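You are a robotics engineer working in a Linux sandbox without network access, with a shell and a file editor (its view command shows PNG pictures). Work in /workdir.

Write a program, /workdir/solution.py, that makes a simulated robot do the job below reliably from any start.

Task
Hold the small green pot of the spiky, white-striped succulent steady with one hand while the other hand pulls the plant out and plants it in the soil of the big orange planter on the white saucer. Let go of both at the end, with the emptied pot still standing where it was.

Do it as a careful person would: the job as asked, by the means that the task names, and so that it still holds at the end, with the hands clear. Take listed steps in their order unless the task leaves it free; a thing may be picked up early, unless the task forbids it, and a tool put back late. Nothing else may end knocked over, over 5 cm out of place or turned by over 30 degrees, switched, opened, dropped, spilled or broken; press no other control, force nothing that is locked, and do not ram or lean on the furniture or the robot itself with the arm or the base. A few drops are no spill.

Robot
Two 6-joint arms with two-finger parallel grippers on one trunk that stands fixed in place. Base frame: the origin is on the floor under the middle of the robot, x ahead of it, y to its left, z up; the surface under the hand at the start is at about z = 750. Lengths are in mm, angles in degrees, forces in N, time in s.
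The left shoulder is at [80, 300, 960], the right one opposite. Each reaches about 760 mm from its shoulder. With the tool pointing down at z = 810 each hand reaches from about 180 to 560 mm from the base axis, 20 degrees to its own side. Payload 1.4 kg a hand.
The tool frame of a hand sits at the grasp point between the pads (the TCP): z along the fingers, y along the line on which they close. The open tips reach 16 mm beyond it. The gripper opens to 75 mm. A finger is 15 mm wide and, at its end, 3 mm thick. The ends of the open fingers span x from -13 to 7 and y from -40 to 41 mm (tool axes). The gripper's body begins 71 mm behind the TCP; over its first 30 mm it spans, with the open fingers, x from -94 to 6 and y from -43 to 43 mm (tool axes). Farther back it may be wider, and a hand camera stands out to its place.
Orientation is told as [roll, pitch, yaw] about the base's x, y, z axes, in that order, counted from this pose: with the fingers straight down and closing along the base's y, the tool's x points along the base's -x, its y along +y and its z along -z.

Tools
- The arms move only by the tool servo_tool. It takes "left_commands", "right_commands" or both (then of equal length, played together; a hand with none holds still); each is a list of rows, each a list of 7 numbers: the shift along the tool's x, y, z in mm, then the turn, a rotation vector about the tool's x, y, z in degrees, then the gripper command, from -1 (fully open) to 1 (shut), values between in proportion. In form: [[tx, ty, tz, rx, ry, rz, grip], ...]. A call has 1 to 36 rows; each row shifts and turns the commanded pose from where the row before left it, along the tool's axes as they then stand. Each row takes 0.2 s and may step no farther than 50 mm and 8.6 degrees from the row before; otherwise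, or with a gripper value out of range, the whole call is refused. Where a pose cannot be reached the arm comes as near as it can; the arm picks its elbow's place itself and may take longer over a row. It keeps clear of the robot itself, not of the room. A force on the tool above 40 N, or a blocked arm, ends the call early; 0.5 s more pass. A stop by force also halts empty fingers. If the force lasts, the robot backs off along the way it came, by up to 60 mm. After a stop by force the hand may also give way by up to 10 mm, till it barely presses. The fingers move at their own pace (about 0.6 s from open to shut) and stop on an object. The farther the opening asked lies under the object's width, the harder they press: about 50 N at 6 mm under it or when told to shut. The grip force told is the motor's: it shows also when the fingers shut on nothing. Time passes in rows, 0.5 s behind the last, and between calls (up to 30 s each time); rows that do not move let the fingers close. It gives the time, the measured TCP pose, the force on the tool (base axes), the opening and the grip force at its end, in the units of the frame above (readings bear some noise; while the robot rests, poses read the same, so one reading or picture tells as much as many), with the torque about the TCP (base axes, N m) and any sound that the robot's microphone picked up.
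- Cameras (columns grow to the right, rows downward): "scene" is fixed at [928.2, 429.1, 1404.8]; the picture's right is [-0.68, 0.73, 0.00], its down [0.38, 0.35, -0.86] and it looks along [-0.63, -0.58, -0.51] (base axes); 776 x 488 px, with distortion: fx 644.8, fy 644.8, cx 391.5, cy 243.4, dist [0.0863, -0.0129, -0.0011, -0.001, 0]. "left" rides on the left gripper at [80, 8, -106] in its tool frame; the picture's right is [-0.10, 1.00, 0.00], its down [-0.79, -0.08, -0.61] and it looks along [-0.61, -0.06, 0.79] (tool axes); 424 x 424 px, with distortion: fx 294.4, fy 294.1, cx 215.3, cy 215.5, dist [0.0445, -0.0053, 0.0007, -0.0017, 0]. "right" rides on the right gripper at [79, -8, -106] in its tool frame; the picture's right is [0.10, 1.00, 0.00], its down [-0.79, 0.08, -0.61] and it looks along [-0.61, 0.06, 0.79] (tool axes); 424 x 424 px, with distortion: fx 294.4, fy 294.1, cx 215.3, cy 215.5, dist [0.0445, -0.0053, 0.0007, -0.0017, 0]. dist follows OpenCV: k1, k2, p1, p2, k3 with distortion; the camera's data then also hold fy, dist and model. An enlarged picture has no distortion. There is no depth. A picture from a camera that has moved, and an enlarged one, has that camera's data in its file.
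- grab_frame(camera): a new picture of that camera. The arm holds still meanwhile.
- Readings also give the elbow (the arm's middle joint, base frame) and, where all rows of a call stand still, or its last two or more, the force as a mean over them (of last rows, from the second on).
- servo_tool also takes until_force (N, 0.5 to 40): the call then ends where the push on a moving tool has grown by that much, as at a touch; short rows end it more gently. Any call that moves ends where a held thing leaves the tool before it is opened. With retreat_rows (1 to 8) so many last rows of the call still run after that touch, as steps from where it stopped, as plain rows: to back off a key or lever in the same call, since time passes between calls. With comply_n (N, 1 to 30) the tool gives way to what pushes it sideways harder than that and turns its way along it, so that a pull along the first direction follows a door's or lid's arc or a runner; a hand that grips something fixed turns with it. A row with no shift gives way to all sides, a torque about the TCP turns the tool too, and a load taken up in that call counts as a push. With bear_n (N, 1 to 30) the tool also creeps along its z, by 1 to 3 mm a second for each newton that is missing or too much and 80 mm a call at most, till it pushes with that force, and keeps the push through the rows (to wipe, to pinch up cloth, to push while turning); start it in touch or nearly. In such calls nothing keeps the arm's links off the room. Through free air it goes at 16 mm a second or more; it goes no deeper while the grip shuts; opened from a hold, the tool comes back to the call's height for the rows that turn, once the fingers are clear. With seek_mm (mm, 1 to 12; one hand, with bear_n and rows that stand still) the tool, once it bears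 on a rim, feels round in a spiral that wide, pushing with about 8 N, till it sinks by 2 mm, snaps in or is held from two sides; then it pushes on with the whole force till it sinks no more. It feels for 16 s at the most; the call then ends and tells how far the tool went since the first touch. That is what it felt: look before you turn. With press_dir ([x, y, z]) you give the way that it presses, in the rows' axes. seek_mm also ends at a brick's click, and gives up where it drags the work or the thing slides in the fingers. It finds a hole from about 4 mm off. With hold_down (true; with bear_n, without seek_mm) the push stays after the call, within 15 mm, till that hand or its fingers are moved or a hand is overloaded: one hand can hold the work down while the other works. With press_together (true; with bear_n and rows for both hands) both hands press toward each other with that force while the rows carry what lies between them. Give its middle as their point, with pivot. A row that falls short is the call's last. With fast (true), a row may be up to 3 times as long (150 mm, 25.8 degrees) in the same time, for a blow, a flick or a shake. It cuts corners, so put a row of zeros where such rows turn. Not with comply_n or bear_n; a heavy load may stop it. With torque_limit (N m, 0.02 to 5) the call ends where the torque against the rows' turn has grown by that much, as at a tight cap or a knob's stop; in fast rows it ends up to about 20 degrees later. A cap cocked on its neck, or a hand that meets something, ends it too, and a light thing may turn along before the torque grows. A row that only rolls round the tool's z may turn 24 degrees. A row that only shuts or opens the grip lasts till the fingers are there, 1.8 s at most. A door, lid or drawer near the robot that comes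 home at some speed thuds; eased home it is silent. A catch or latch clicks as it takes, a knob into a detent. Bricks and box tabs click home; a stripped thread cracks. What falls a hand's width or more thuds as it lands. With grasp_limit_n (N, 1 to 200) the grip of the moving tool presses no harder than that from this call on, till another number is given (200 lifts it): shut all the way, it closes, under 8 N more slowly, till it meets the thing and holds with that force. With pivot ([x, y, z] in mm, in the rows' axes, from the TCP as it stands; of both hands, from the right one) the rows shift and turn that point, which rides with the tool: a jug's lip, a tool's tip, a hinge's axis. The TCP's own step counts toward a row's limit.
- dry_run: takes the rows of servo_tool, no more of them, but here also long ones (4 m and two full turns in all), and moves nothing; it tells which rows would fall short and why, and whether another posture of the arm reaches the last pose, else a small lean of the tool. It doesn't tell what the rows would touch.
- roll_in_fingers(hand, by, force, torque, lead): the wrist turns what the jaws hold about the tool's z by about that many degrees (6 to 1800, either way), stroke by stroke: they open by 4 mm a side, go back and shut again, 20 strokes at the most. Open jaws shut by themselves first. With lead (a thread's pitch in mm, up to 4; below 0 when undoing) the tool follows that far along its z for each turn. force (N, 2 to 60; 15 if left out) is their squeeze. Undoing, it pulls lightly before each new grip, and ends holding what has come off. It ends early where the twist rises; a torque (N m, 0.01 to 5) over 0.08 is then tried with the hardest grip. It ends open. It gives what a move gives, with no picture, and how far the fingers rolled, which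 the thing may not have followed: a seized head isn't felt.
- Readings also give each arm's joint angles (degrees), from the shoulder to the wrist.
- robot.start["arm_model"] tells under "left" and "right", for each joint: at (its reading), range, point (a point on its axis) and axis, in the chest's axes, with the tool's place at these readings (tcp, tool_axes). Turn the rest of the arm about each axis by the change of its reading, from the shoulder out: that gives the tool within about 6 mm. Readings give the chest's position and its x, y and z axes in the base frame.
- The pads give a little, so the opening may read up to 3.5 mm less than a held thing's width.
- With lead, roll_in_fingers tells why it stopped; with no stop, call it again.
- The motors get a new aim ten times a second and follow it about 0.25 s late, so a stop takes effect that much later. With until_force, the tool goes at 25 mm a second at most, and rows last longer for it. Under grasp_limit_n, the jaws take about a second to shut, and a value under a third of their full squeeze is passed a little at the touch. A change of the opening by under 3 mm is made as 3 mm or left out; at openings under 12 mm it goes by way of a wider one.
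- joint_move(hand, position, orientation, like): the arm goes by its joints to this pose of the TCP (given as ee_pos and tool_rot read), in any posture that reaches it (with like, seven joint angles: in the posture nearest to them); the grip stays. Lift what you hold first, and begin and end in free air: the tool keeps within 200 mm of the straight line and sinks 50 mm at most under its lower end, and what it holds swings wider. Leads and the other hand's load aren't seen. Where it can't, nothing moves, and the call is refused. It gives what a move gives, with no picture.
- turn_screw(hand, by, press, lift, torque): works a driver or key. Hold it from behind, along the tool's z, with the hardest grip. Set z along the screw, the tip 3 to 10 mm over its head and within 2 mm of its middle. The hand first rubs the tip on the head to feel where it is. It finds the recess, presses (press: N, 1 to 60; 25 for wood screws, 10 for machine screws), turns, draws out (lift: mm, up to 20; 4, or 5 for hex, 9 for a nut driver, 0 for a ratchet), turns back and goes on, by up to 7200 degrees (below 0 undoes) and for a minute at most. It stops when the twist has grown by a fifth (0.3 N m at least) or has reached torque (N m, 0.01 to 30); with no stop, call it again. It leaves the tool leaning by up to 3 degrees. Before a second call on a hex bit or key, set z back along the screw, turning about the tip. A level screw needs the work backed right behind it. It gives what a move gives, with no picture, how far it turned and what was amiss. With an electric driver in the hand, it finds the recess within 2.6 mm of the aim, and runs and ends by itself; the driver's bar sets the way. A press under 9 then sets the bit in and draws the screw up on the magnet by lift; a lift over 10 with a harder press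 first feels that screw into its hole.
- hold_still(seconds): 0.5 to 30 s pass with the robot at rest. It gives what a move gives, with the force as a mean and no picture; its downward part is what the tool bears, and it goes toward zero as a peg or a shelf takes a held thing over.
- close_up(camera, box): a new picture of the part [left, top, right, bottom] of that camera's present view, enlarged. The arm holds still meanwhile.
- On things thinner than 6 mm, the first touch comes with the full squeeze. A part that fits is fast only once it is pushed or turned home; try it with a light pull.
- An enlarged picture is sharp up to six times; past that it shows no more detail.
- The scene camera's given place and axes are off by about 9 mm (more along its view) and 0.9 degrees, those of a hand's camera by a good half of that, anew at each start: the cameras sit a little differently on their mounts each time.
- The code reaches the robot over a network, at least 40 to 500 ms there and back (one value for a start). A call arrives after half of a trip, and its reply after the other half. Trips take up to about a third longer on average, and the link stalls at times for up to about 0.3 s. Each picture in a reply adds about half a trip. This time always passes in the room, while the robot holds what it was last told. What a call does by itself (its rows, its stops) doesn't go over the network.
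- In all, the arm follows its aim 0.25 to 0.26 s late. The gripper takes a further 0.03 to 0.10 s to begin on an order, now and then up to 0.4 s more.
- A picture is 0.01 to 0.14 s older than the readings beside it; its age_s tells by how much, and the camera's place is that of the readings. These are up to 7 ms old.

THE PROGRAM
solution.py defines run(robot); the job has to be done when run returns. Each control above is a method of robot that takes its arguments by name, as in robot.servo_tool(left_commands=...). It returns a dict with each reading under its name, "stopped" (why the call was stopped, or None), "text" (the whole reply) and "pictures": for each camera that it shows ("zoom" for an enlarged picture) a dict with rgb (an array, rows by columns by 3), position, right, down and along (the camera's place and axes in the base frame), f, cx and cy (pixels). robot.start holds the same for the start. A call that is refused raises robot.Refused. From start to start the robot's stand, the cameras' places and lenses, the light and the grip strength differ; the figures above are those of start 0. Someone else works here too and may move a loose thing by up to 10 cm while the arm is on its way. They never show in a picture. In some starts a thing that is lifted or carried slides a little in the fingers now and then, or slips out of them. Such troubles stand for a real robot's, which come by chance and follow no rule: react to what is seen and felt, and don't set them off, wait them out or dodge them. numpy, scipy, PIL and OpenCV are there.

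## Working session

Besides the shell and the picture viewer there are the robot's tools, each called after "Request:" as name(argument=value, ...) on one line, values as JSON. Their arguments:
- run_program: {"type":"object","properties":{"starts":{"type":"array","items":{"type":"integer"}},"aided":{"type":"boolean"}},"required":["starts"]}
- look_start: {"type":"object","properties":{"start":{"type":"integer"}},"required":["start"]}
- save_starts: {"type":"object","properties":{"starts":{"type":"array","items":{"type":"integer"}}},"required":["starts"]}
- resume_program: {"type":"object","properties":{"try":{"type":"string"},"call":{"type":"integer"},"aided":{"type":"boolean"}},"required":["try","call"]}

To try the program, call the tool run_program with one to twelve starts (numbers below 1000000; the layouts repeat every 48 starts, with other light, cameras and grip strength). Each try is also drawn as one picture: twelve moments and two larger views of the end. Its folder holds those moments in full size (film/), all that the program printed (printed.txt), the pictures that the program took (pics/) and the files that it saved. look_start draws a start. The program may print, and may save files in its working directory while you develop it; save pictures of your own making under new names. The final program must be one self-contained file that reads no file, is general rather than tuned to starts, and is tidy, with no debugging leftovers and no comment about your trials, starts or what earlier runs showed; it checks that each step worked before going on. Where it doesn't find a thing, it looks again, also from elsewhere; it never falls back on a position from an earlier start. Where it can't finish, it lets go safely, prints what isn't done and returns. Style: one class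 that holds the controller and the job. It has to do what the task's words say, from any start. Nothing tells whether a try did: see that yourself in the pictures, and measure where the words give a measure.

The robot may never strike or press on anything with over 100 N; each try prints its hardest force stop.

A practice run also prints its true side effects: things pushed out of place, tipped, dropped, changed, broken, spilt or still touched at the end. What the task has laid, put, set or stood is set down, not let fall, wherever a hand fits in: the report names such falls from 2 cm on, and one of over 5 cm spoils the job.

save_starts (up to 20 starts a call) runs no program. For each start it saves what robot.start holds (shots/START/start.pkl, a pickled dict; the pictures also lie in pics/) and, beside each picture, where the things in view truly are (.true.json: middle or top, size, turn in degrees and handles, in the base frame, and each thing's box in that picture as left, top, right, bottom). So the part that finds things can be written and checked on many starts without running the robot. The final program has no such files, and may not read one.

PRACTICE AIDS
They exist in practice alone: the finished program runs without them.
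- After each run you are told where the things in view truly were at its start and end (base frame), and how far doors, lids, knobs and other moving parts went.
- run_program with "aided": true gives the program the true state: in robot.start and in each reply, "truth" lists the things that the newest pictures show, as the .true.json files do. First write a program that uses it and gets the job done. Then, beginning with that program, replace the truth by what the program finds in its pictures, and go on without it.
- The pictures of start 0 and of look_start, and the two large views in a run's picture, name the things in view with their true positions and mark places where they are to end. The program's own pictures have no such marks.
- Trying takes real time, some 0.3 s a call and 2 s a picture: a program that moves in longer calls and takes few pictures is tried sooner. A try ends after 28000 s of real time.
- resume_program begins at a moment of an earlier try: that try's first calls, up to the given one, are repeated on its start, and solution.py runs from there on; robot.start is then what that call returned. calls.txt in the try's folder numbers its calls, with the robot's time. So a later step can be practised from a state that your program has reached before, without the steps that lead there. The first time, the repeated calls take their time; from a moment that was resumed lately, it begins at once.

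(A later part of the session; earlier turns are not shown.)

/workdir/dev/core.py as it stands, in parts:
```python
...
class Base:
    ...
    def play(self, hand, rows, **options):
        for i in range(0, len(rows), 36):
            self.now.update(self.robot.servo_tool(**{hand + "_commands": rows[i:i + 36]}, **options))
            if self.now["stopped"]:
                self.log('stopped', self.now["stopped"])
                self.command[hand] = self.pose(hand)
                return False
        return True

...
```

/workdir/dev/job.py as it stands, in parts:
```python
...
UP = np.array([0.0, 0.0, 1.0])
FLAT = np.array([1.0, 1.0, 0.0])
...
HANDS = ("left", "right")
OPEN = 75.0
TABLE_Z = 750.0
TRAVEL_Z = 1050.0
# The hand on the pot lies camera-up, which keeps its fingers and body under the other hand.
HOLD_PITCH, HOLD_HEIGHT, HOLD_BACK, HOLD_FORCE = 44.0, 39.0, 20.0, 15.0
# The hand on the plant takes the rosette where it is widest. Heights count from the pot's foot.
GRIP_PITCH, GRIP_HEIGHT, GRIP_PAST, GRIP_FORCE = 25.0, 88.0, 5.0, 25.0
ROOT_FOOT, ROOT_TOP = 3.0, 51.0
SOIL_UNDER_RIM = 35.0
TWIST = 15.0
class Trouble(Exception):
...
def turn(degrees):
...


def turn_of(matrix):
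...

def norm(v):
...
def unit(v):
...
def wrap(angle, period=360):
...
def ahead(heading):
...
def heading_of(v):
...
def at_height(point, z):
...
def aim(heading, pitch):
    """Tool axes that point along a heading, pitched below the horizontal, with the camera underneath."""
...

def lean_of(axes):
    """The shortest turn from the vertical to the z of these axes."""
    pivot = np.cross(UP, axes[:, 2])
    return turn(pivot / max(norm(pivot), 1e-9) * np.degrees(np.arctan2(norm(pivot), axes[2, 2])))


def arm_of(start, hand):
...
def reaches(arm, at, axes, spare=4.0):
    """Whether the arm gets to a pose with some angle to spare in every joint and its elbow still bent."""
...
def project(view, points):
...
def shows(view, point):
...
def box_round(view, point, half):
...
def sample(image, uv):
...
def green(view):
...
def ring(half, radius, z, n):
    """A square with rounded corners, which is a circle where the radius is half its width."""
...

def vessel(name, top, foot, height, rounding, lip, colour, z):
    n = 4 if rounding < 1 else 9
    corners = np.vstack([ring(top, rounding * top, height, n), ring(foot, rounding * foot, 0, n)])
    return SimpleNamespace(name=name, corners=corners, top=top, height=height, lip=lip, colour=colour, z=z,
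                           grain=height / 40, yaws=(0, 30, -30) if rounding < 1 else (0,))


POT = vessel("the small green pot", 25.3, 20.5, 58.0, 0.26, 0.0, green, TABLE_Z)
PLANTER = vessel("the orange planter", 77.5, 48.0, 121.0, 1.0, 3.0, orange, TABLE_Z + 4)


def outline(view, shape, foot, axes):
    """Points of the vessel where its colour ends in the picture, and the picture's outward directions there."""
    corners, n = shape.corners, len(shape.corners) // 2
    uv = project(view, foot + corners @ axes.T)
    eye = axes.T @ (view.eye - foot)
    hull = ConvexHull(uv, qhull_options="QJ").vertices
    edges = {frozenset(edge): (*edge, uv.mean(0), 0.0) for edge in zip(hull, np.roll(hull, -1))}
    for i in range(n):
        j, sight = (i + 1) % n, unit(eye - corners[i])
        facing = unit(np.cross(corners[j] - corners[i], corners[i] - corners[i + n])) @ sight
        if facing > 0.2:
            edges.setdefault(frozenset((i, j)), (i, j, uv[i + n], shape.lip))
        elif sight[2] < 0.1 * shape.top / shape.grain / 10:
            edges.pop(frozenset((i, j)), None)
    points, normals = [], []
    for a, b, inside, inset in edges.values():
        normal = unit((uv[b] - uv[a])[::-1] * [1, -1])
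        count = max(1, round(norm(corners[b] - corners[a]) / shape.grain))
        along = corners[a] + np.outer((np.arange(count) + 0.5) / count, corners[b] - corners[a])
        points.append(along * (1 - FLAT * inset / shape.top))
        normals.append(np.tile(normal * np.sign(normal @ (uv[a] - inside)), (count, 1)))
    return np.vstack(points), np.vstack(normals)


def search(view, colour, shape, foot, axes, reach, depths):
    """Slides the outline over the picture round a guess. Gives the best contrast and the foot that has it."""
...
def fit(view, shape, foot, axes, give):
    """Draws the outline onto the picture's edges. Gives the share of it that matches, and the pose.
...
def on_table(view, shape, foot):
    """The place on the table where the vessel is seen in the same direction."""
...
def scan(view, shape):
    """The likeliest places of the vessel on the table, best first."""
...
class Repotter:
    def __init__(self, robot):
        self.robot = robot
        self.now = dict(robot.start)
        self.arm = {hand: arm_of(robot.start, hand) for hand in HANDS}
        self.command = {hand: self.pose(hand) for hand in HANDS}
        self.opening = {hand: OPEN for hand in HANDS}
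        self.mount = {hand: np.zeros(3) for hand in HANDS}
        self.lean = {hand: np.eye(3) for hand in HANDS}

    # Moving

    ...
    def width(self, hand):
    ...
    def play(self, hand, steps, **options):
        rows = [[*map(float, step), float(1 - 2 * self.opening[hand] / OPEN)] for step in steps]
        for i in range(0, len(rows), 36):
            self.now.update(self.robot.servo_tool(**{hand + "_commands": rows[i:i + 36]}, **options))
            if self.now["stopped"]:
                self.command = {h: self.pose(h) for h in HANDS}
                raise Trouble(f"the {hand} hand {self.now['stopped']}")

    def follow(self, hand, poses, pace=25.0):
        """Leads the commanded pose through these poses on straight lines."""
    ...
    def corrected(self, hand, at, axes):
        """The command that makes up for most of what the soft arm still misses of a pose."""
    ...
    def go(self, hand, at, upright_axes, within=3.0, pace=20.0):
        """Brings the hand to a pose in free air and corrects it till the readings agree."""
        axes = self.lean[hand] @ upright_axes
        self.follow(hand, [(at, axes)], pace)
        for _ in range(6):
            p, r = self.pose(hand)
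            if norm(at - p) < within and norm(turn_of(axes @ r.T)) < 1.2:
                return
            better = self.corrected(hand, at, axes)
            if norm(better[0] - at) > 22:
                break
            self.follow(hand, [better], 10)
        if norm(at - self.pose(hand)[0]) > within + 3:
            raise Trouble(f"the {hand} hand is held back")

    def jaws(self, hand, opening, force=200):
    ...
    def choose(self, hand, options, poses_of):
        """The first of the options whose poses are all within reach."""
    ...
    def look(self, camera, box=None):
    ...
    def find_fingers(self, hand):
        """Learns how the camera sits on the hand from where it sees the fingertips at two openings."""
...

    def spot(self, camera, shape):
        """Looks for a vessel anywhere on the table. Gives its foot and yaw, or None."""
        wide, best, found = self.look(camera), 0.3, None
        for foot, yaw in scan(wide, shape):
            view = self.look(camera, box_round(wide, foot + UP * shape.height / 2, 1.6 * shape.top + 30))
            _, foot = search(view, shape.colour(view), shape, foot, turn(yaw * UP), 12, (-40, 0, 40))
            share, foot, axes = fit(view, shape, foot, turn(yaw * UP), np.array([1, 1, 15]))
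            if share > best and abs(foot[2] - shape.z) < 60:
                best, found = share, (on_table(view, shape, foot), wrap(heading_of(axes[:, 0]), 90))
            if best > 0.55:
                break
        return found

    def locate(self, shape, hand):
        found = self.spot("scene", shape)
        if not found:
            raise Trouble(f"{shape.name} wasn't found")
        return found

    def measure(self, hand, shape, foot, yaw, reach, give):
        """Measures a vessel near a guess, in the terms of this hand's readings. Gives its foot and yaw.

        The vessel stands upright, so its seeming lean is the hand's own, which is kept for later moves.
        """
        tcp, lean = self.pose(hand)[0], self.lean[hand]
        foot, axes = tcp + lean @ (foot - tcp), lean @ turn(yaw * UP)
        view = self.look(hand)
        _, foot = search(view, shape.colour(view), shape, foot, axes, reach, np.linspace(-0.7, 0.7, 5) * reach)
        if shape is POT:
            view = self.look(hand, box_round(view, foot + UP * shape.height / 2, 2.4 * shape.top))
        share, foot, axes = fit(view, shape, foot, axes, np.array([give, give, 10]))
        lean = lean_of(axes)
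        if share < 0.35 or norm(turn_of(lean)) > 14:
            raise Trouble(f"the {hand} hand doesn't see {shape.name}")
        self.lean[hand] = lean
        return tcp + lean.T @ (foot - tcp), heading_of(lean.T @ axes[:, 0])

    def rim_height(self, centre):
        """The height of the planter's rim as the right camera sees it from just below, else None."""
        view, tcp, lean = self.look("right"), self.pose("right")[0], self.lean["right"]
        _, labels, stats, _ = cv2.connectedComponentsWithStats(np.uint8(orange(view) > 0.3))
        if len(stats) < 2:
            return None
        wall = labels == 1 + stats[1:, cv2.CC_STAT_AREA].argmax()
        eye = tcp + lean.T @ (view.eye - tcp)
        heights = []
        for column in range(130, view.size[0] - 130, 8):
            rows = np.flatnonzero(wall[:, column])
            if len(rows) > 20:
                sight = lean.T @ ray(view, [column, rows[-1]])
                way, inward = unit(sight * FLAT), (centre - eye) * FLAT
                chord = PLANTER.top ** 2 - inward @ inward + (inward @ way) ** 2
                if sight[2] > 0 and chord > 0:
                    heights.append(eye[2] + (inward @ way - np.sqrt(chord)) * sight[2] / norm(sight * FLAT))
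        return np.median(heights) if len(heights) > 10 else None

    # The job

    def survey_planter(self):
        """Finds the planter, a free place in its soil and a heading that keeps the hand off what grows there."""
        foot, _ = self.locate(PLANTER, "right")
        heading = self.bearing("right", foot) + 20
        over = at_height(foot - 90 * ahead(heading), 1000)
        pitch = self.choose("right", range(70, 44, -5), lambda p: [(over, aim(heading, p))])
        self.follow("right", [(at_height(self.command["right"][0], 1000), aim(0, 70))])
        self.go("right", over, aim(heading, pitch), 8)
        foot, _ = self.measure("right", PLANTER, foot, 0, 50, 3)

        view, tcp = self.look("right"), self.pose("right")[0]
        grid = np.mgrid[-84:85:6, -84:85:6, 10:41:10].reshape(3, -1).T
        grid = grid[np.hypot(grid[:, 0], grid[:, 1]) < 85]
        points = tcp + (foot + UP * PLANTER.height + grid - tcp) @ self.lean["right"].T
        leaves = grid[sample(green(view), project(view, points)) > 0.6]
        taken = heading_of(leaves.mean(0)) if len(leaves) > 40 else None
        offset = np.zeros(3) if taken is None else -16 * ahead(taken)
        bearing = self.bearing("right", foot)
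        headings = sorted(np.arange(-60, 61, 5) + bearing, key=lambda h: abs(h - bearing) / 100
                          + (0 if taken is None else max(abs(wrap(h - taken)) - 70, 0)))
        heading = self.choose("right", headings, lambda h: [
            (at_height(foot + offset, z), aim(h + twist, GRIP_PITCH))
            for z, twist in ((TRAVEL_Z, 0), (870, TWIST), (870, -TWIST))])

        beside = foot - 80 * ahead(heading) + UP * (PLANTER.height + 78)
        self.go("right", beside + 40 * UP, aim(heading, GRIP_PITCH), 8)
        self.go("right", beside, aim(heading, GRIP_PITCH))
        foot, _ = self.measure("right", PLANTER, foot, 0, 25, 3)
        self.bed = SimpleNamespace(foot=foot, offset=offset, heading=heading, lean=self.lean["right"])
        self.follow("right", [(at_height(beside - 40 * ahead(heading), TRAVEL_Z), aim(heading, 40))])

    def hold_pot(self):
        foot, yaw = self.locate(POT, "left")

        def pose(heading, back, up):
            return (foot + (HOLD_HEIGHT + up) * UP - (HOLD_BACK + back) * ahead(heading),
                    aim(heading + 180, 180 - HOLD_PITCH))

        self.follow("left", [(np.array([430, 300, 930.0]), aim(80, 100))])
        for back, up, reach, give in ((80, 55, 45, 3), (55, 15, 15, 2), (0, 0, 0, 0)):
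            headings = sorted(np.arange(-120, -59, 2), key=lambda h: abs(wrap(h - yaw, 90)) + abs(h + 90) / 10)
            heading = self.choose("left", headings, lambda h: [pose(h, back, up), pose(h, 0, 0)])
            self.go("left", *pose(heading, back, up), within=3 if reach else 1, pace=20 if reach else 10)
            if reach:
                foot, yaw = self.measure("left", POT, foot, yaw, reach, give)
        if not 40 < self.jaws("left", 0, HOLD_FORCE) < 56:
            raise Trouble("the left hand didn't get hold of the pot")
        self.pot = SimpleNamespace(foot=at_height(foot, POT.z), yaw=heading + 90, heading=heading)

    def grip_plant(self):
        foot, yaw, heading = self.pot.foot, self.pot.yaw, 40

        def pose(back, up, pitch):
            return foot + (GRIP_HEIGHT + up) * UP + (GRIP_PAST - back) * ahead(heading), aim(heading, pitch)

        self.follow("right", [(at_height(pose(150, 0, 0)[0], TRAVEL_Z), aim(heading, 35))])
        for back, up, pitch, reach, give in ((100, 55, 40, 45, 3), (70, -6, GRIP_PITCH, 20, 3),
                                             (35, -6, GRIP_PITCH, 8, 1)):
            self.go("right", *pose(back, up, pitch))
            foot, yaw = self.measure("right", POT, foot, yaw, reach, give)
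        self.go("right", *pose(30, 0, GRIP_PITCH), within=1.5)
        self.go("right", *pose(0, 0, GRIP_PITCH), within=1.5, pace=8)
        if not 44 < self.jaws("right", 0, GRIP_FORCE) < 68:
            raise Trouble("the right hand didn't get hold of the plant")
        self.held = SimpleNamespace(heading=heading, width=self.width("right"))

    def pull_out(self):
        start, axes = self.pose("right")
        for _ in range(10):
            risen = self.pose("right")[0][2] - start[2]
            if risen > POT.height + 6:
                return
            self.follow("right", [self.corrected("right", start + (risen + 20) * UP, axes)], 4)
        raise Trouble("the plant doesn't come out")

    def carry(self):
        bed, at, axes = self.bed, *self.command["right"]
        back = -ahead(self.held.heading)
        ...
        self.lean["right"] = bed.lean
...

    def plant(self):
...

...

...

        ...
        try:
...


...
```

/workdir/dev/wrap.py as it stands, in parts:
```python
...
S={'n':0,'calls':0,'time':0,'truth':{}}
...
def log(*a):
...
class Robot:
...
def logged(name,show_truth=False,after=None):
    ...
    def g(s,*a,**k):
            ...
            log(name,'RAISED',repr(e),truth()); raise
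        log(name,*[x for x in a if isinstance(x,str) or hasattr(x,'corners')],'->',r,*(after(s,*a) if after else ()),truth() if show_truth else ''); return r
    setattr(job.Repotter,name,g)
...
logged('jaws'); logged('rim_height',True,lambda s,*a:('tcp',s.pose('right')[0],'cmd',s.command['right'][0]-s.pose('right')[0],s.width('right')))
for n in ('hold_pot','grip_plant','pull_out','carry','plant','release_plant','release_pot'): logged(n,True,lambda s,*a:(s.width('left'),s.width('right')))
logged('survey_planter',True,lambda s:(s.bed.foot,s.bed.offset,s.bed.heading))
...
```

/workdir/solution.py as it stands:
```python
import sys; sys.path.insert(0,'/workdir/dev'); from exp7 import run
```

View /workdir/dev/a.png

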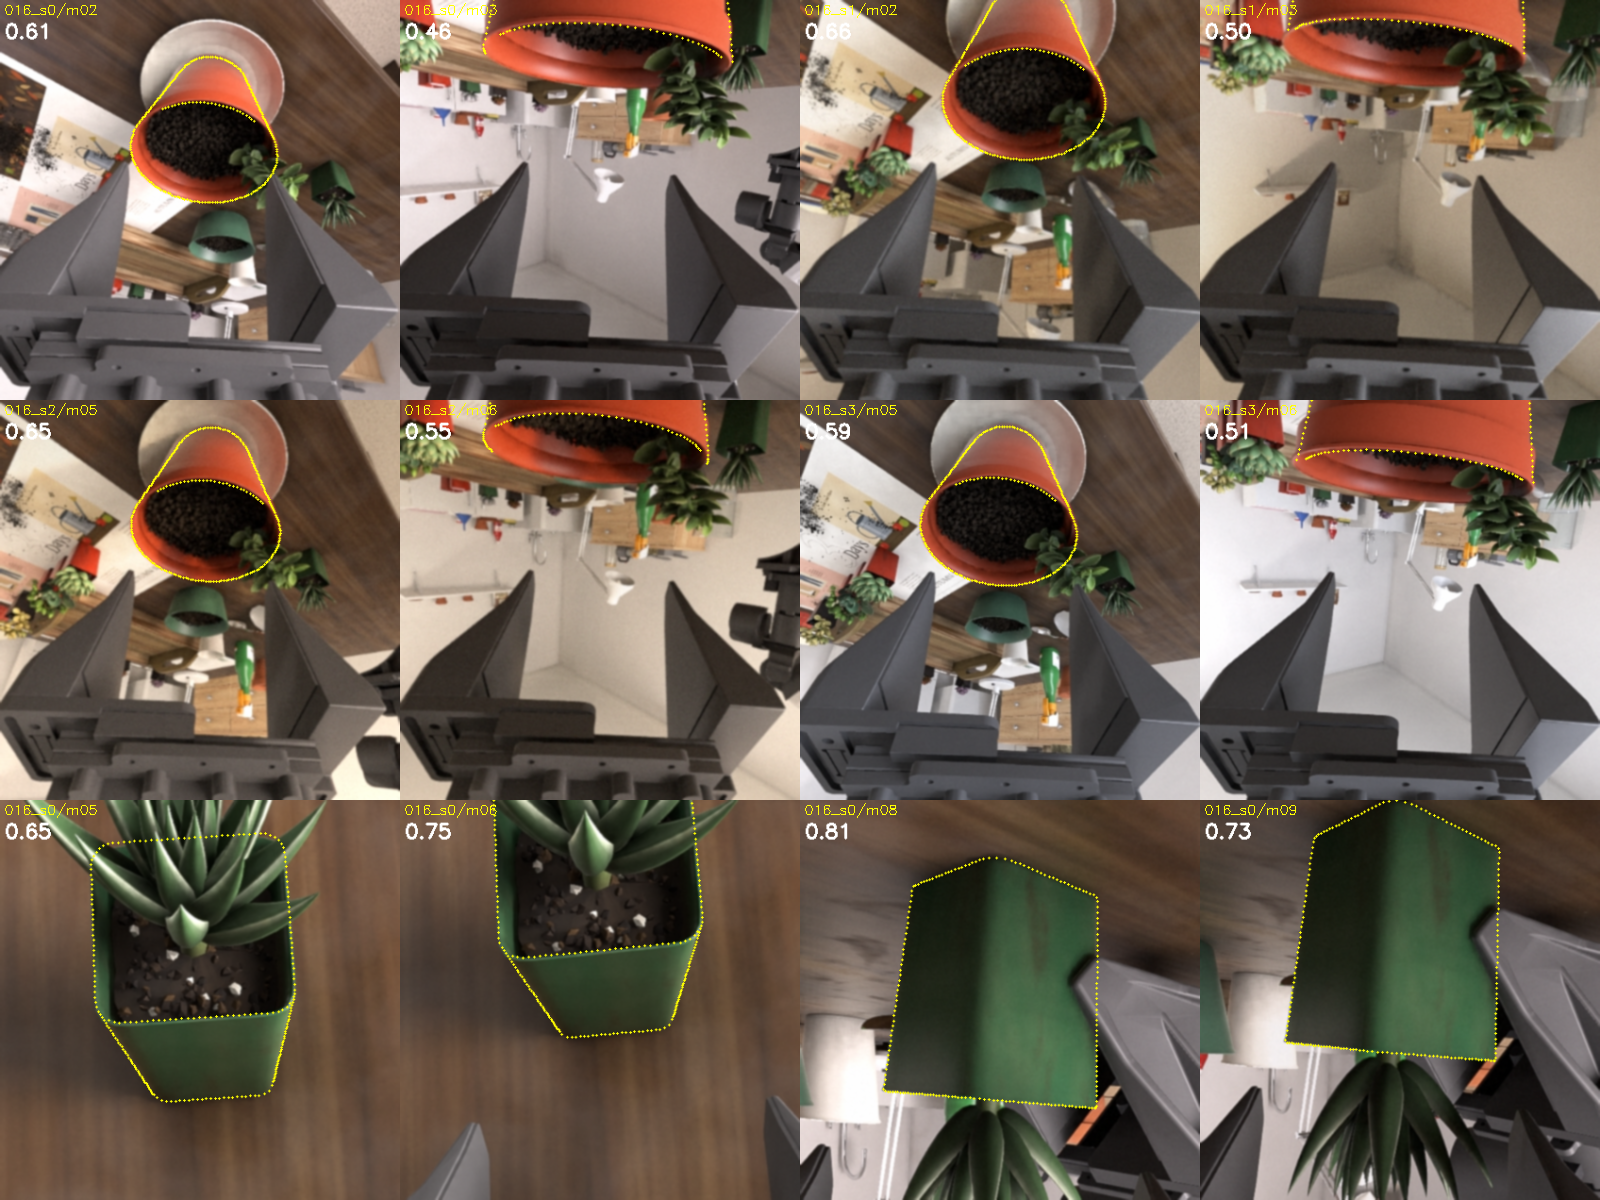

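```bash
cd /workdir/dev; cp job.py job_v1.py; python - <<'E'
import re
s=open('job.py').read()
s=s.replace('''def vessel(name, top, foot, height, rounding, lip, colour, z):
    n = 4 if rounding < 1 else 9
    corners = np.vstack([ring(top, rounding * top, height, n), ring(foot, rounding * foot, 0, n)])
    return SimpleNamespace(name=name, corners=corners, top=top, height=height, lip=lip, colour=colour, z=z,
                           grain=height / 40, yaws=(0, 30, -30) if rounding < 1 else (0,))


POT = vessel("the small green pot", 25.3, 20.5, 58.0, 0.26, 0.0, green, TABLE_Z)
PLANTER = vessel("the orange planter", 77.5, 48.0, 121.0, 1.0, 3.0, orange, TABLE_Z + 4)
''','''def vessel(top, foot, height, rounding, **traits):
    """The traits: a name, a colour, the z of the foot, the width of the lip, the share of the outline that must
    match, and the sine of the lowest angle from which the far rim shows behind what grows inside."""
    n = 4 if rounding < 1 else 9
    corners = np.vstack([ring(top, rounding * top, height, n), ring(foot, rounding * foot, 0, n)])
    return SimpleNamespace(corners=corners, top=top, height=height, grain=height / 40,
                           yaws=(0, 30, -30) if rounding < 1 else (0,), **traits)


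POT = vessel(25.3, 20.5, 58.0, 0.26, name="the small green pot", colour=green, z=TABLE_Z, lip=0.0, share=0.5,
             far_rim=0.3)
PLANTER = vessel(77.5, 48.0, 121.0, 1.0, name="the orange planter", colour=orange, z=TABLE_Z + 4, lip=3.0,
                 share=0.3, far_rim=0.0)
''')
s=s.replace("elif sight[2] < 0.1 * shape.top / shape.grain / 10:","elif sight[2] < shape.far_rim:")
open('job.py','w').write(s)
E
cat > t10.py <<'E'
import pickle,numpy as np,job,cv2
from types import SimpleNamespace as NS
np.set_printoptions(precision=1,suppress=True,linewidth=200)
def load(f):
    d=pickle.load(open(f,'rb')); v=NS(**d['view']); v.rgb=np.float32(v.rgb); return d,v
for s,a,b in ((0,2,3),(1,2,3),(2,5,6),(3,5,6)):
    res=[]
    for n in (a,b):
        d,v=load(f'../runs/016_start{s}/f{n:02d}.pkl')
        r=job.fit(v,job.PLANTER,d['foot'],d['axes'],d['give'])
        tcp=np.array(d['now']['right_ee_pos']); lean=job.lean_of(r[2])
        foot=tcp+lean.T@(r[1]-tcp)
        print(s,n,round(r[0],2),foot,job.turn_of(lean),'old',round(d['out'][0],2),job.turn_of(job.lean_of(d['out'][2])))
        res.append((v,r[1],lean))
    for zs in ((10,20,30,40),(0,),(10,),(20,),(30,),(40,)):
        grid=np.array([[x,y,z] for x in range(-96,97,4) for y in range(-96,97,4) for z in zs]); grid=grid[np.hypot(grid[:,0],grid[:,1])<85]
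        m=[job.sample(job.green(v),job.project(v,f+(grid+job.UP*121)@l.T))>0.6 for v,f,l in res]
        print('   ',zs,m[0].sum(),round(job.heading_of(grid[m[0]].mean(0))),grid[m[0]].mean(0),'both',(m[0]&m[1]).sum(),round(job.heading_of(grid[m[0]&m[1]].mean(0))),grid[m[0]&m[1]].mean(0))
E
python t10.py
```

```text
0 2 0.61 [ 517.1 -198.6  752.2] [3.5 0.2 0. ] old 0.61 [3.6 0.2 0. ]
0 3 0.69 [ 514.  -198.5  758. ] [ 1.8 -0.9  0. ] old 0.46 [ 4.4 -1.4  0. ]
    (10, 20, 30, 40) 845 115 [-18.2  39.8  27.1] both 436 138 [-41.9  38.2  23.6]
    (0,) 163 119 [-25.4  46.8   0. ] both 93 116 [-26.7  54.6   0. ]
    (10,) 159 128 [-31.8  41.2  10. ] both 112 135 [-40.2  39.9  10. ]
    (20,) 196 120 [-23.2  40.4  20. ] both 128 134 [-40.5  41.9  20. ]
    (30,) 224 109 [-14.   40.2  30. ] both 123 140 [-42.9  36.2  30. ]
    (40,) 266 104 [-9.8 38.2 40. ] both 73 144 [-45.   32.3  40. ]
1 2 0.66 [616.3 -97.3 750.8] [1.4 0.6 0. ] old 0.66 [1.4 0.6 0. ]
1 3 0.72 [620.5 -96.5 753.1] [-0.2 -0.1  0. ] old 0.5 [-2.2  5.2  0. ]
    (10, 20, 30, 40) 1299 103 [-8.6 38.4 27.6] both 571 134 [-43.6  44.8  24.4]
    (0,) 167 121 [-29.8  49.    0. ] both 115 117 [-27.3  53.4   0. ]
    (10,) 222 111 [-17.5  46.3  10. ] both 142 126 [-35.2  48.8  10. ]
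    (20,) 290 102 [-9.2 43.2 20. ] both 152 129 [-39.6  48.3  20. ]
    (30,) 366 99 [-6.  38.1 30. ] both 160 137 [-46.5  43.2  30. ]
    (40,) 421 100 [-5.6 31.3 40. ] both 117 146 [-54.9  37.6  40. ]
2 5 0.66 [ 515.7 -102.1  747.6] [-1.6  4.1  0. ] old 0.65 [-1.6  4.1  0. ]
2 6 0.75 [526.3 -98.7 737.9] [-2.4  2.6  0. ] old 0.55 [-1.5  2.7  0. ]
    (10, 20, 30, 40) 1152 110 [-14.3  38.3  27.5] both 603 141 [-46.   37.1  24.5]
    (0,) 167 122 [-30.7  48.7   0. ] both 119 117 [-27.6  53.9   0. ]
    (10,) 201 122 [-27.5  44.8  10. ] both 141 129 [-37.4  46.4  10. ]
    (20,) 260 112 [-17.5  42.6  20. ] both 168 134 [-41.  43.  20.]
    (30,) 320 106 [-11.1  37.8  30. ] both 174 144 [-48.  35.  30.]
    (40,) 371 104 [-7.7 32.2 40. ] both 120 161 [-60.   21.1  40. ]
3 5 0.59 [ 618.4 -151.3  754.8] [ 2.9 -1.3  0. ] old 0.59 [ 2.9 -1.3  0. ]
3 6 0.72 [ 615.  -148.9  763.7] [ 3.2 -0.3  0. ] old 0.51 [ 3.5 -0.5  0. ]
    (10, 20, 30, 40) 1114 105 [-11.5  42.9  27.5] both 556 129 [-37.9  47.3  22.3]
    (0,) 165 116 [-24.9  52.1   0. ] both 108 111 [-22.1  57.9   0. ]
    (10,) 193 116 [-23.7  49.3  10. ] both 156 119 [-29.4  52.7  10. ]
    (20,) 251 107 [-14.4  46.2  20. ] both 170 127 [-35.6  47.8  20. ]
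    (30,) 311 101 [-8.6 42.7 30. ] both 175 134 [-42.2  44.3  30. ]
    (40,) 359 98 [-5.3 37.3 40. ] both 55 144 [-54.8  40.   40. ]
```

```bash
cd /workdir/dev; python - <<'E'
s=open('job.py').read()
head=s[:s.index('    def spot(self, camera, shape):')]
head=head.replace('''                self.command = {h: self.pose(h) for h in HANDS}
''','''                self.command[hand] = self.pose(hand)
''').replace('''        if norm(at - self.pose(hand)[0]) > within + 3:''','''        if norm(at - self.pose(hand)[0]) > within + 8:''')
head=head.replace('''        self.lean = {hand: np.eye(3) for hand in HANDS}
''','''        self.lean = {hand: np.eye(3) for hand in HANDS}
        self.pot = self.bed = self.held = None
''')
rim=s[s.index('    def rim_height(self, centre):'):s.index('    # The job')]
new='''    def spot(self, camera, shape):
        """Looks for a vessel anywhere on the table. Gives its foot and yaw, or None."""
        wide = self.look(camera)
        for foot, yaw in scan(wide, shape):
            if shows(wide, foot + UP * shape.height / 2):
                view = self.look(camera, box_round(wide, foot + UP * shape.height / 2, 1.6 * shape.top + 30))
                _, foot = search(view, shape.colour(view), shape, foot, turn(yaw * UP), 12, (-40, 0, 40))
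                share, foot, axes = fit(view, shape, foot, turn(yaw * UP), np.array([1, 1, 15]))
                if share > shape.share and abs(foot[2] - shape.z) < 60:
                    return on_table(view, shape, foot), wrap(heading_of(axes[:, 0]), 90)
        return None

    def locate(self, shape, hand):
        """Finds a vessel with the scene camera, else from several places with this hand's camera too."""
        found, side = self.spot("scene", shape), 1 if hand == "left" else -1
        for y, heading in ((300, 0), (200, -20), (300, -35), (400, 20)):
            if found:
                return found
            self.rise(hand)
            self.follow(hand, [(np.array([420, side * y, TRAVEL_Z]), aim(side * heading, 65))])
            found = self.spot("scene", shape) or self.spot(hand, shape)
        if not found:
            raise Trouble(f"{shape.name} wasn't found")
        return found

    def measure(self, hand, shape, foot, yaw, reach, give):
        """Measures a vessel near a guess, in the terms of this hand's readings. Gives its foot and yaw.

        The vessel stands upright, so its seeming lean is the hand's own, which is kept for later moves.
        """
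        tcp, lean = self.pose(hand)[0], self.lean[hand]
        foot, axes = tcp + lean @ (foot - tcp), lean @ turn(yaw * UP)
        view = self.look(hand)
        _, foot = search(view, shape.colour(view), shape, foot, axes, reach, np.linspace(-0.7, 0.7, 5) * reach)
        if shape is POT:
            view = self.look(hand, box_round(view, foot + UP * shape.height / 2, 2.4 * shape.top))
        share, foot, axes = fit(view, shape, foot, axes, np.array([give, give, 10]))
        lean = lean_of(axes)
        foot = tcp + lean.T @ (foot - tcp)
        if share < shape.share or norm(turn_of(lean)) > 14 or abs(foot[2] - shape.z) > 45:
            raise Trouble(f"the {hand} hand doesn't see {shape.name}")
        self.lean[hand] = lean
        return foot, heading_of(lean.T @ axes[:, 0])

    def seen(self, view, points):
        """Where points, given in the terms of the right hand's readings, lie in its camera's view."""
        tcp = self.pose("right")[0]
        return project(view, tcp + (points - tcp) @ self.lean["right"].T)

'''+rim+'''    # The job

    def rise(self, hand):
        at, axes = self.command[hand]
        self.follow(hand, [(at_height(at, max(at[2], TRAVEL_Z - 30)), axes)])

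    def survey_planter(self):
        """Measures the planter from above and from the side, and chooses a free place in its soil."""
        foot, _ = self.locate(PLANTER, "right")
        heading = self.bearing("right", foot) + 20
        over = at_height(foot - 90 * ahead(heading), 1000)
        pitch = self.choose("right", range(70, 44, -5), lambda p: [(over, aim(heading, p))])
        self.rise("right")
        self.go("right", over, aim(heading, pitch), 8)
        foot, _ = self.measure("right", PLANTER, foot, 0, 50, 3)
        leaves = np.mgrid[-84:85:4, -84:85:4, 10:41:10].reshape(3, -1).T
        leaves = self.choose_bed(foot, leaves[np.hypot(leaves[:, 0], leaves[:, 1]) < 85])

        heading = self.bed.heading
        beside = foot - 80 * ahead(heading) + UP * (PLANTER.height + 78)
        self.follow("right", [(beside + 40 * UP, self.lean["right"] @ aim(heading, GRIP_PITCH))])
        self.go("right", beside, aim(heading, GRIP_PITCH), 5)
        foot, _ = self.measure("right", PLANTER, foot, 0, 25, 3)
        self.choose_bed(foot, leaves)
        self.follow("right", [(at_height(beside - 40 * ahead(heading), TRAVEL_Z), aim(heading, 40))])

    def choose_bed(self, foot, leaves):
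        """Keeps those points over the planter that look green, and plans the planting away from them."""
        view = self.look("right")
        leaves = leaves[sample(green(view), self.seen(view, foot + UP * PLANTER.height + leaves)) > 0.6]
        bearing = self.bearing("right", foot)
        taken = heading_of(leaves.mean(0)) if len(leaves) > 60 else bearing
        offset = -16 * ahead(taken) * (len(leaves) > 60)
        headings = sorted(np.arange(-60, 61, 5) + bearing,
                          key=lambda h: abs(h - bearing) / 100 + max(abs(wrap(h - taken)) - 75, 0))
        heading = self.choose("right", headings, lambda h: [
            (at_height(foot + offset, z), aim(h + twist, GRIP_PITCH))
            for z, twist in ((TRAVEL_Z, 0), (870, TWIST), (870, -TWIST))])
        self.bed = SimpleNamespace(foot=foot, offset=offset, heading=heading, lean=self.lean["right"])
        return leaves

    def hold_pot(self):
        foot, yaw = self.pot.foot, self.pot.yaw

        def pose(heading, back, up):
            return (foot + (HOLD_HEIGHT + up) * UP - (HOLD_BACK + back) * ahead(heading),
                    aim(heading + 180, 180 - HOLD_PITCH))

        self.follow("left", [(np.array([430, 300, 950.0]), aim(80, 100))])
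        for back, up, reach, give, within in ((95, 95, 60, 3, 8), (70, 35, 20, 3, 5), (50, 10, 12, 2, 3),
                                              (0, 0, 0, 0, 1.5)):
            headings = sorted(np.arange(-120, -59, 2), key=lambda h: abs(wrap(h - yaw, 90)) + abs(h + 90) / 10)
            self.pot.heading = self.choose("left", headings, lambda h: [pose(h, back, up), pose(h, 0, 0)])
            self.go("left", *pose(self.pot.heading, back, up), within, 20 if reach else 10)
            if reach:
                foot, yaw = self.measure("left", POT, foot, yaw, reach, give)
        if not 40 < self.jaws("left", 0, HOLD_FORCE) < 56:
            raise Trouble("the left hand didn't get hold of the pot")
        self.pot.foot, self.pot.yaw = at_height(foot, POT.z), self.pot.heading + 90
        at, axes = self.command["left"]
        self.follow("left", [(at - PRESS * UP, axes)], 4)

    def release_pot(self):
        self.follow("left", [self.pose("left")], 4)
        self.jaws("left", OPEN)
        at, axes = self.command["left"]
        back = -unit(axes[:, 2] * FLAT)
        self.follow("left", [(at + 45 * back + 30 * UP, axes), (at + 90 * back + 130 * UP, axes)], 12)

    def grip_plant(self):
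        foot, yaw, heading = self.pot.foot, self.pot.yaw, GRIP_HEADING

        def pose(back, up, pitch):
            return foot + (GRIP_HEIGHT + up) * UP + (GRIP_PAST - back) * ahead(heading), aim(heading, pitch)

        self.follow("right", [(at_height(pose(150, 0, 0)[0], TRAVEL_Z), aim(heading, 35))])
        for back, up, pitch, reach, give in ((100, 55, 40, 45, 3), (70, -6, GRIP_PITCH, 20, 3),
                                             (35, -6, GRIP_PITCH, 8, 1)):
            self.go("right", *pose(back, up, pitch), 8 if up > 0 else 3)
            foot, yaw = self.measure("right", POT, foot, yaw, reach, give)
        self.go("right", *pose(30, 0, GRIP_PITCH), within=1.5)
        self.go("right", *pose(0, 0, GRIP_PITCH), within=1.5, pace=8)
        if not 44 < self.jaws("right", 0, GRIP_FORCE) < 68:
            raise Trouble("the right hand didn't get hold of the plant")
        self.held = SimpleNamespace(width=self.width("right"))

    def pull_out(self):
        start, axes = self.pose("right")
        for _ in range(10):
            risen = self.pose("right")[0][2] - start[2]
            if risen > POT.height + 6:
                return
            self.follow("right", [self.corrected("right", start + (risen + 20) * UP, axes)], 4)
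        raise Trouble("the plant doesn't come out")

    def carry(self):
        at, axes = self.command["right"]
        back = -ahead(GRIP_HEADING)
        self.follow("right", [(at + 50 * back + 45 * UP, axes), (at_height(at + 90 * back, TRAVEL_Z), axes)], 12)

    def check_planter(self):
        """Measures the planter once more, looking past the plant in the hand."""
        bed = self.bed
        self.lean["right"] = bed.lean
        beside = bed.foot + 90 * ahead(bed.heading + 160) + UP * (PLANTER.height + 105)
        axes = aim(bed.heading + 12, GRIP_PITCH + 12)
        self.follow("right", [(at_height(beside, TRAVEL_Z), bed.lean @ axes)], 12)
        self.go("right", beside, axes, 5, 12)
        foot, _ = self.measure("right", PLANTER, bed.foot, 0, 25, 0.5)
        self.lean["right"] = bed.lean
        if norm(foot - bed.foot) > 12:
            bed.foot = foot

    def plant(self):
        bed = self.bed
        place, rim = bed.foot + bed.offset + GRIP_PAST * ahead(bed.heading), bed.foot[2] + PLANTER.height
        upright = aim(bed.heading, GRIP_PITCH)
        self.go("right", at_height(place, rim + GRIP_HEIGHT + 25), upright, 4, 10)
        self.go("right", at_height(place, rim - SOIL_UNDER_RIM + GRIP_HEIGHT + 10), upright, 2, 10)
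        for _ in range(16):
            rim = self.rim_height(bed.foot) or rim
            z = self.pose("right")[0][2]
            missing = z - (rim - SOIL_UNDER_RIM + GRIP_HEIGHT - ROOT_TOP)
            if missing < 2.5:
                return
            at, axes = self.corrected("right", at_height(place, z), self.lean["right"] @ upright)
            high, low = at[2], max(at[2] - min(missing, 12), z - 25)
            self.follow("right", [(at_height(at, height), turn(twist * UP) @ axes) for height, twist in zip(
                np.linspace(high, low, 5)[[1, 2, 3, 4, 4]], (TWIST, -TWIST, TWIST, -TWIST, 0))])
        raise Trouble("the root ball doesn't go all the way into the soil")

    def release_plant(self):
        self.follow("right", [self.pose("right")], 5)
        self.jaws("right", OPEN)
        at, axes = self.pose("right")
        self.go("right", at + 25 * UP, self.lean["right"].T @ axes, 3, 5)
        self.follow("right", [(at + 90 * UP - 30 * ahead(self.bed.heading), axes),
                              (at_height(at - 90 * ahead(self.bed.heading), TRAVEL_Z), axes)], 15)

    def find_pot(self):
        foot, yaw = self.locate(POT, "left")
        self.pot = SimpleNamespace(foot=foot, yaw=yaw)

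    def persist(self, step, *remedies):
        """Does a step. Where it fails, applies the remedies and tries again, twice at most."""
        for _ in range(2):
            try:
                return step()
            except Trouble as trouble:
                print(f"Trying again: {trouble}.")
            for remedy in remedies:
                remedy()
        return step()

    def run(self):
        try:
            for hand in HANDS:
                self.find_fingers(hand)
            self.find_pot()
            self.persist(self.survey_planter)
            self.persist(self.hold_pot, self.release_pot, self.find_pot)
            self.grip_plant()
            self.pull_out()
            self.carry()
            self.check_planter()
            self.plant()
            self.release_plant()
            self.release_pot()
        except Trouble as trouble:
            print("Not done:", trouble)


def run(robot):
    Repotter(robot).run()
'''
head=head.replace("HOLD_PITCH, HOLD_HEIGHT, HOLD_BACK, HOLD_FORCE = 44.0, 39.0, 20.0, 15.0\n","HOLD_PITCH, HOLD_HEIGHT, HOLD_BACK, HOLD_FORCE = 44.0, 39.0, 20.0, 15.0\nPRESS = 12.0\n")
head=head.replace("GRIP_PITCH, GRIP_HEIGHT, GRIP_PAST, GRIP_FORCE = 25.0,","GRIP_HEADING, GRIP_PITCH, GRIP_HEIGHT, GRIP_PAST, GRIP_FORCE = 40.0, 25.0,")
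open('job.py','w').write(head+new)
w=open('wrap.py').read()
w=w.replace("""        log(name,*[x for x in a""","""        if show_truth is True and name!='rim_height': pickle.dump((S['calls'],{k:v for k,v in vars(s).items() if k not in('robot','now')}),open(f'state_{name}.pkl','wb'))
        log(name,*[x for x in a""")
w=w.replace("'pull_out','carry','plant'","'pull_out','carry','check_planter','plant'")
w+='''
def restore(robot,folder,name):
    n,st=pickle.load(open(f'/workdir/runs/{folder}/state_{name}.pkl','rb'))
    s=job.Repotter.__new__(job.Repotter); s.__dict__.update(st); s.robot=Robot(robot); s.now=dict(robot.start); S['calls']=n
    S['truth']={t['name']:t for t in robot.start.get('truth') or []}
    return s
'''
open('wrap.py','w').write(w)
E
cat > t11.py <<'E'
import pickle,numpy as np,job
from job import *
s=pickle.load(open('../shots/1/start.pkl','rb'))
R=arm_of(s,'right'); L=arm_of(s,'left')
for p in ((510,50),(510,100),(510,150),(560,100),(610,100),(610,150)):
    foot=np.array([p[0]+5,p[1]-249,754.])
    out=[]
    for h in (35,45,55,60,65,70):
        b=foot+90*ahead(h+160)+UP*226; ax=aim(h+12,37)
        out.append((h,int(reaches(R,b,ax)),int(reaches(R,at_height(b,1050),ax))))
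    print(p,out)
for hand,A,side in (('left',L,1),('right',R,-1)):
    print([reaches(A,np.array([420,side*y,1050.]),aim(side*h,65)) for y,h in ((300, 0), (200, -20), (300, -35), (400, 20))], reaches(A,np.array([398,side*300,1020.]),aim(0,90)),reaches(A,np.array([398,side*300,1000.]),aim(0,90)))
E
python t11.py
```

```text
(510, 50) [(35, 1, 1), (45, 1, 1), (55, 1, 1), (60, 1, 1), (65, 1, 0), (70, 1, 0)]
(510, 100) [(35, 1, 1), (45, 1, 1), (55, 1, 1), (60, 1, 1), (65, 1, 1), (70, 1, 1)]
(510, 150) [(35, 1, 1), (45, 1, 1), (55, 1, 1), (60, 1, 1), (65, 1, 1), (70, 1, 1)]
(560, 100) [(35, 1, 1), (45, 1, 1), (55, 1, 1), (60, 1, 1), (65, 1, 1), (70, 1, 0)]
(610, 100) [(35, 1, 1), (45, 1, 1), (55, 1, 1), (60, 1, 1), (65, 1, 0), (70, 0, 0)]
(610, 150) [(35, 1, 1), (45, 1, 1), (55, 1, 1), (60, 1, 1), (65, 1, 0), (70, 1, 0)]
[np.True_, np.True_, np.True_, np.True_] False False
[np.True_, np.True_, np.True_, np.True_] False False
```

```bash
cd /workdir/dev; python - <<'E'
s=open('job.py').read()
s=s.replace('''        at, axes = self.command[hand]
        self.follow(hand, [(at_height(at, max(at[2], TRAVEL_Z - 30)), axes)])
''','''        at = self.command[hand][0]
        if at[2] < 1000:
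            self.follow(hand, [(at_height(at, 1000), aim(self.bearing(hand, at), 65))])
''')
s=s.replace('''        axes = aim(bed.heading + 12, GRIP_PITCH + 12)
        self.follow("right", [(at_height(beside, TRAVEL_Z), bed.lean @ axes)], 12)
''','''        axes = self.choose("right", [aim(bed.heading + aside, GRIP_PITCH + 12) for aside in (12, 6, 0, -6)],
                           lambda axes: [(beside, axes)])
        self.follow("right", [(at_height(beside, TRAVEL_Z), bed.lean @ aim(bed.heading, GRIP_PITCH))], 12)
''')
s=s.replace('''        self.follow("left", [(at + 45 * back + 30 * UP, axes), (at + 90 * back + 130 * UP, axes)], 12)
''','''        self.follow("left", [(at + 45 * back + 30 * UP, axes), (at + 90 * back + 130 * UP, axes)], 12)
        self.follow("left", [LEFT_READY])
''')
s=s.replace('''        self.follow("left", [(np.array([430, 300, 950.0]), aim(80, 100))])
''','''        self.follow("left", [LEFT_READY])
''')
s=s.replace('''def lean_of(axes):''','''LEFT_READY = np.array([430.0, 300.0, 930.0]), aim(80, 100)


def lean_of(axes):''')
open('job.py','w').write(s)
E
cat > t11.py <<'E'
import pickle,numpy as np,job
from job import *
s=pickle.load(open('../shots/1/start.pkl','rb'))
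R=arm_of(s,'right'); L=arm_of(s,'left')
print([reaches(L,np.array([430,300.,z]),aim(80,100)) for z in (930,950,970)])
for p in ((510,50),(510,100),(510,150),(560,100),(610,100),(610,150)):
    foot=np.array([p[0],p[1],750.])
    for back,up in ((95,95),(70,35),(50,10),(0,0),(45,30),(90,130)):
        print(p,back,up,[int(h) for h in range(-110,-59,2) if reaches(L,foot+(39+up)*UP-(20+back)*ahead(h),aim(h+180,136))][::4])
E
python t11.py; cd ..; echo "import sys; sys.path.insert(0,'/workdir/dev'); from wrap import run" > solution.py
```

```text
[np.True_, np.True_, np.True_]
(510, 50) 95 95 [-100, -92, -84, -76]
(510, 50) 70 35 [-104, -96, -88, -80]
(510, 50) 50 10 [-106, -98, -90, -82]
(510, 50) 0 0 [-110, -102, -94, -86]
(510, 50) 45 30 [-106, -98, -90, -82]
(510, 50) 90 130 [-98, -90, -82, -74]
(510, 100) 95 95 [-98, -90, -82, -74, -66]
(510, 100) 70 35 [-102, -94, -86, -78, -70]
(510, 100) 50 10 [-104, -96, -88, -80, -72]
(510, 100) 0 0 [-110, -102, -94, -86, -78]
(510, 100) 45 30 [-104, -96, -88, -80, -72]
(510, 100) 90 130 [-96, -88, -80, -72]
(510, 150) 95 95 [-94, -86, -78, -70, -62]
(510, 150) 70 35 [-100, -92, -84, -76, -68]
(510, 150) 50 10 [-102, -94, -86, -78, -70]
(510, 150) 0 0 [-108, -100, -92, -84, -76]
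(510, 150) 45 30 [-102, -94, -86, -78, -70]
(510, 150) 90 130 [-90, -82, -74, -66]
(560, 100) 95 95 [-90, -82, -74]
(560, 100) 70 35 [-94, -86, -78, -70]
(560, 100) 50 10 [-94, -86, -78]
(560, 100) 0 0 [-98, -90, -82]
(560, 100) 45 30 [-94, -86, -78]
(560, 100) 90 130 [-90, -82, -74]
(610, 100) 95 95 [-82, -74]
(610, 100) 70 35 [-84, -76]
(610, 100) 50 10 [-84, -76]
(610, 100) 0 0 [-86, -78]
(610, 100) 45 30 [-86, -78]
(610, 100) 90 130 [-82, -74]
(610, 150) 95 95 [-80, -72, -64]
(610, 150) 70 35 [-82, -74, -66]
(610, 150) 50 10 [-82, -74]
(610, 150) 0 0 [-84, -76]
(610, 150) 45 30 [-82, -74]
(610, 150) 90 130 [-80, -72, -64]
```

Request:
run_program(starts=[1,3,6,8], aided=true)

```text
start 1: the program ran to its end; ended at 154 s after 111 calls; force stops 0; side effects: none; picture: runs/018_start1/film.png
truly, at the start (base frame, mm): zebra haworthia nursery pot middle [610.0, 150.0, 779.0], turned -90.0 degrees; zebra haworthia middle [610.0, 148.0, 806.0], turned -90.0 degrees; terracotta-coloured planter middle [615.0, -99.0, 815.0], turned -90.0 degrees; jade crassula middle [572.0, -51.0, 841.0], turned -90.0 degrees; white saucer middle [610.0, -100.0, 761.0], turned -90.0 degrees; metal scoop middle [795.0, 350.0, 771.0], turned 82.0 degrees
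truly, at the end (base frame, mm): zebra haworthia nursery pot middle [613.0, 145.0, 779.0], turned -87.0 degrees; zebra haworthia middle [628.0, -119.0, 864.0], turned -83.0 degrees; jade crassula middle [572.0, -51.0, 841.0], turned -91.0 degrees; terracotta-coloured planter middle [614.0, -100.0, 815.0], turned -91.0 degrees; metal scoop middle [795.0, 350.0, 771.0], turned 82.0 degrees; potting mix tub middle [875.0, 135.0, 785.0], turned -90.0 degrees; white saucer middle [610.0, -100.0, 761.0], turned -90.0 degrees; spoon middle [872.0, 350.0, 759.0], turned -84.0 degrees; gravel cup middle [965.0, 280.0, 793.0], turned -90.0 degrees; green echeveria middle [905.0, -131.0, 801.0], turned -89.0 degrees; green echeveria nursery pot middle [909.0, -129.0, 779.0], turned -89.0 degrees; dusty empty nursery pot middle [834.0, -358.0, 773.0], turned -82.0 degrees
truly, parts that move: plant mister trigger turns from 0 (shut) to 20 (open) degrees: -0 at the start, -0 to -0 on the way, -0 at the end
Not done: the left hand can't reach [608. 252. 913.]

start 3: the program ran to its end; ended at 87 s after 69 calls; force stops 0; side effects: pot spare is still touched; haworthia is still touched; picture: runs/018_start3/film.png
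truly, at the start (base frame, mm): zebra haworthia nursery pot middle [610.0, 100.0, 779.0], turned -90.0 degrees; zebra haworthia middle [610.0, 98.0, 806.0], turned -90.0 degrees; jade crassula middle [572.0, -101.0, 841.0], turned -90.0 degrees; terracotta-coloured planter middle [615.0, -149.0, 815.0], turned -90.0 degrees; white saucer middle [610.0, -150.0, 761.0], turned -90.0 degrees; metal scoop middle [795.0, 300.0, 771.0], turned 82.0 degrees
truly, at the end (base frame, mm): zebra haworthia nursery pot middle [612.0, 98.0, 780.0], turned -88.0 degrees; zebra haworthia middle [543.0, -221.0, 955.0], turned -61.0 degrees; terracotta-coloured planter middle [615.0, -149.0, 815.0], turned -90.0 degrees; white saucer middle [610.0, -150.0, 761.0], turned -90.0 degrees; metal scoop middle [795.0, 300.0, 771.0], turned 82.0 degrees; potting mix tub middle [875.0, 85.0, 785.0], turned -90.0 degrees; spoon middle [872.0, 300.0, 759.0], turned -84.0 degrees; gravel cup middle [965.0, 230.0, 793.0], turned -90.0 degrees; green echeveria middle [905.0, -181.0, 801.0], turned -89.0 degrees; green echeveria nursery pot middle [909.0, -179.0, 779.0], turned -89.0 degrees
truly, parts that move: plant mister trigger turns from 0 (shut) to 20 (open) degrees: -0 at the start, -0 to -0 on the way, -0 at the end
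Not done: the right hand doesn't see the orange planter

start 6: the program ran to its end; ended at 144 s after 97 calls; force stops 0; side effects: none; picture: runs/018_start6/film.png
truly, at the start (base frame, mm): zebra haworthia nursery pot middle [510.0, 50.0, 779.0], turned -90.0 degrees; zebra haworthia middle [510.0, 48.0, 806.0], turned -90.0 degrees; terracotta-coloured planter middle [515.0, -199.0, 815.0], turned -90.0 degrees; jade crassula middle [472.0, -151.0, 841.0], turned -90.0 degrees; white saucer middle [510.0, -200.0, 761.0], turned -90.0 degrees; metal scoop middle [695.0, 250.0, 771.0], turned 82.0 degrees; dusty empty nursery pot middle [734.0, -458.0, 773.0], turned -82.0 degrees; spoon middle [772.0, 250.0, 759.0], turned -84.0 degrees; green echeveria middle [805.0, -231.0, 801.0], turned -89.0 degrees; green echeveria nursery pot middle [809.0, -229.0, 779.0], turned -89.0 degrees
truly, at the end (base frame, mm): zebra haworthia nursery pot middle [511.0, 47.0, 779.0], turned -88.0 degrees; zebra haworthia middle [522.0, -220.0, 856.0], turned -66.0 degrees; jade crassula middle [472.0, -151.0, 841.0], turned -90.0 degrees; terracotta-coloured planter middle [515.0, -199.0, 815.0], turned -90.0 degrees; white saucer middle [510.0, -200.0, 761.0], turned -90.0 degrees; metal scoop middle [695.0, 250.0, 771.0], turned 82.0 degrees; spoon middle [772.0, 250.0, 759.0], turned -84.0 degrees; watering jug middle [735.0, 535.0, 822.0], turned 110.0 degrees; dusty empty nursery pot middle [734.0, -458.0, 773.0], turned -82.0 degrees; green echeveria middle [805.0, -231.0, 801.0], turned -89.0 degrees; green echeveria nursery pot middle [809.0, -229.0, 779.0], turned -89.0 degrees; plant mister trigger middle [865.0, 311.0, 930.0],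 turned to -0.0 degrees (shut 0.0, open 20.0)
truly, parts that move: plant mister trigger turns from 0 (shut) to 20 (open) degrees: -0 at the start, -0 to -0 on the way, -0 at the end

start 8: the program ran to its end; ended at 161 s after 95 calls; force stops 0; side effects: none; picture: runs/018_start8/film.png
truly, at the start (base frame, mm): zebra haworthia nursery pot middle [510.0, 150.0, 779.0], turned -90.0 degrees; zebra haworthia middle [510.0, 148.0, 806.0], turned -90.0 degrees; terracotta-coloured planter middle [515.0, -99.0, 815.0], turned -90.0 degrees; white saucer middle [510.0, -100.0, 761.0], turned -90.0 degrees; jade crassula middle [472.0, -51.0, 841.0], turned -90.0 degrees; metal scoop middle [695.0, 350.0, 771.0], turned 82.0 degrees; dusty empty nursery pot middle [734.0, -358.0, 773.0], turned -82.0 degrees; spoon middle [772.0, 350.0, 759.0], turned -84.0 degrees; empty nursery pot middle [766.0, -445.0, 779.0], turned -63.0 degrees; potting mix tub middle [775.0, 135.0, 785.0], turned -90.0 degrees
truly, at the end (base frame, mm): zebra haworthia nursery pot middle [514.0, 147.0, 779.0], turned -91.0 degrees; zebra haworthia middle [532.0, -119.0, 857.0], turned -74.0 degrees; jade crassula middle [472.0, -51.0, 841.0], turned -91.0 degrees; terracotta-coloured planter middle [515.0, -100.0, 815.0], turned -90.0 degrees; white saucer middle [510.0, -100.0, 761.0], turned -90.0 degrees; metal scoop middle [695.0, 350.0, 771.0], turned 82.0 degrees; spoon middle [772.0, 350.0, 759.0], turned -84.0 degrees; green echeveria middle [805.0, -131.0, 801.0], turned -89.0 degrees; dusty empty nursery pot middle [734.0, -358.0, 773.0], turned -82.0 degrees; potting mix tub middle [775.0, 135.0, 785.0], turned -90.0 degrees; green echeveria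 nursery pot middle [809.0, -129.0, 779.0], turned -89.0 degrees; plant mister trigger middle [865.0, 411.0, 930.0], turned to -0.0 degrees (shut 0.0, open 20.0)
truly, parts that move: plant mister trigger turns from 0 (shut) to 20 (open) degrees: -0 at the start, -0 to -0 on the way, -0 at the end
```

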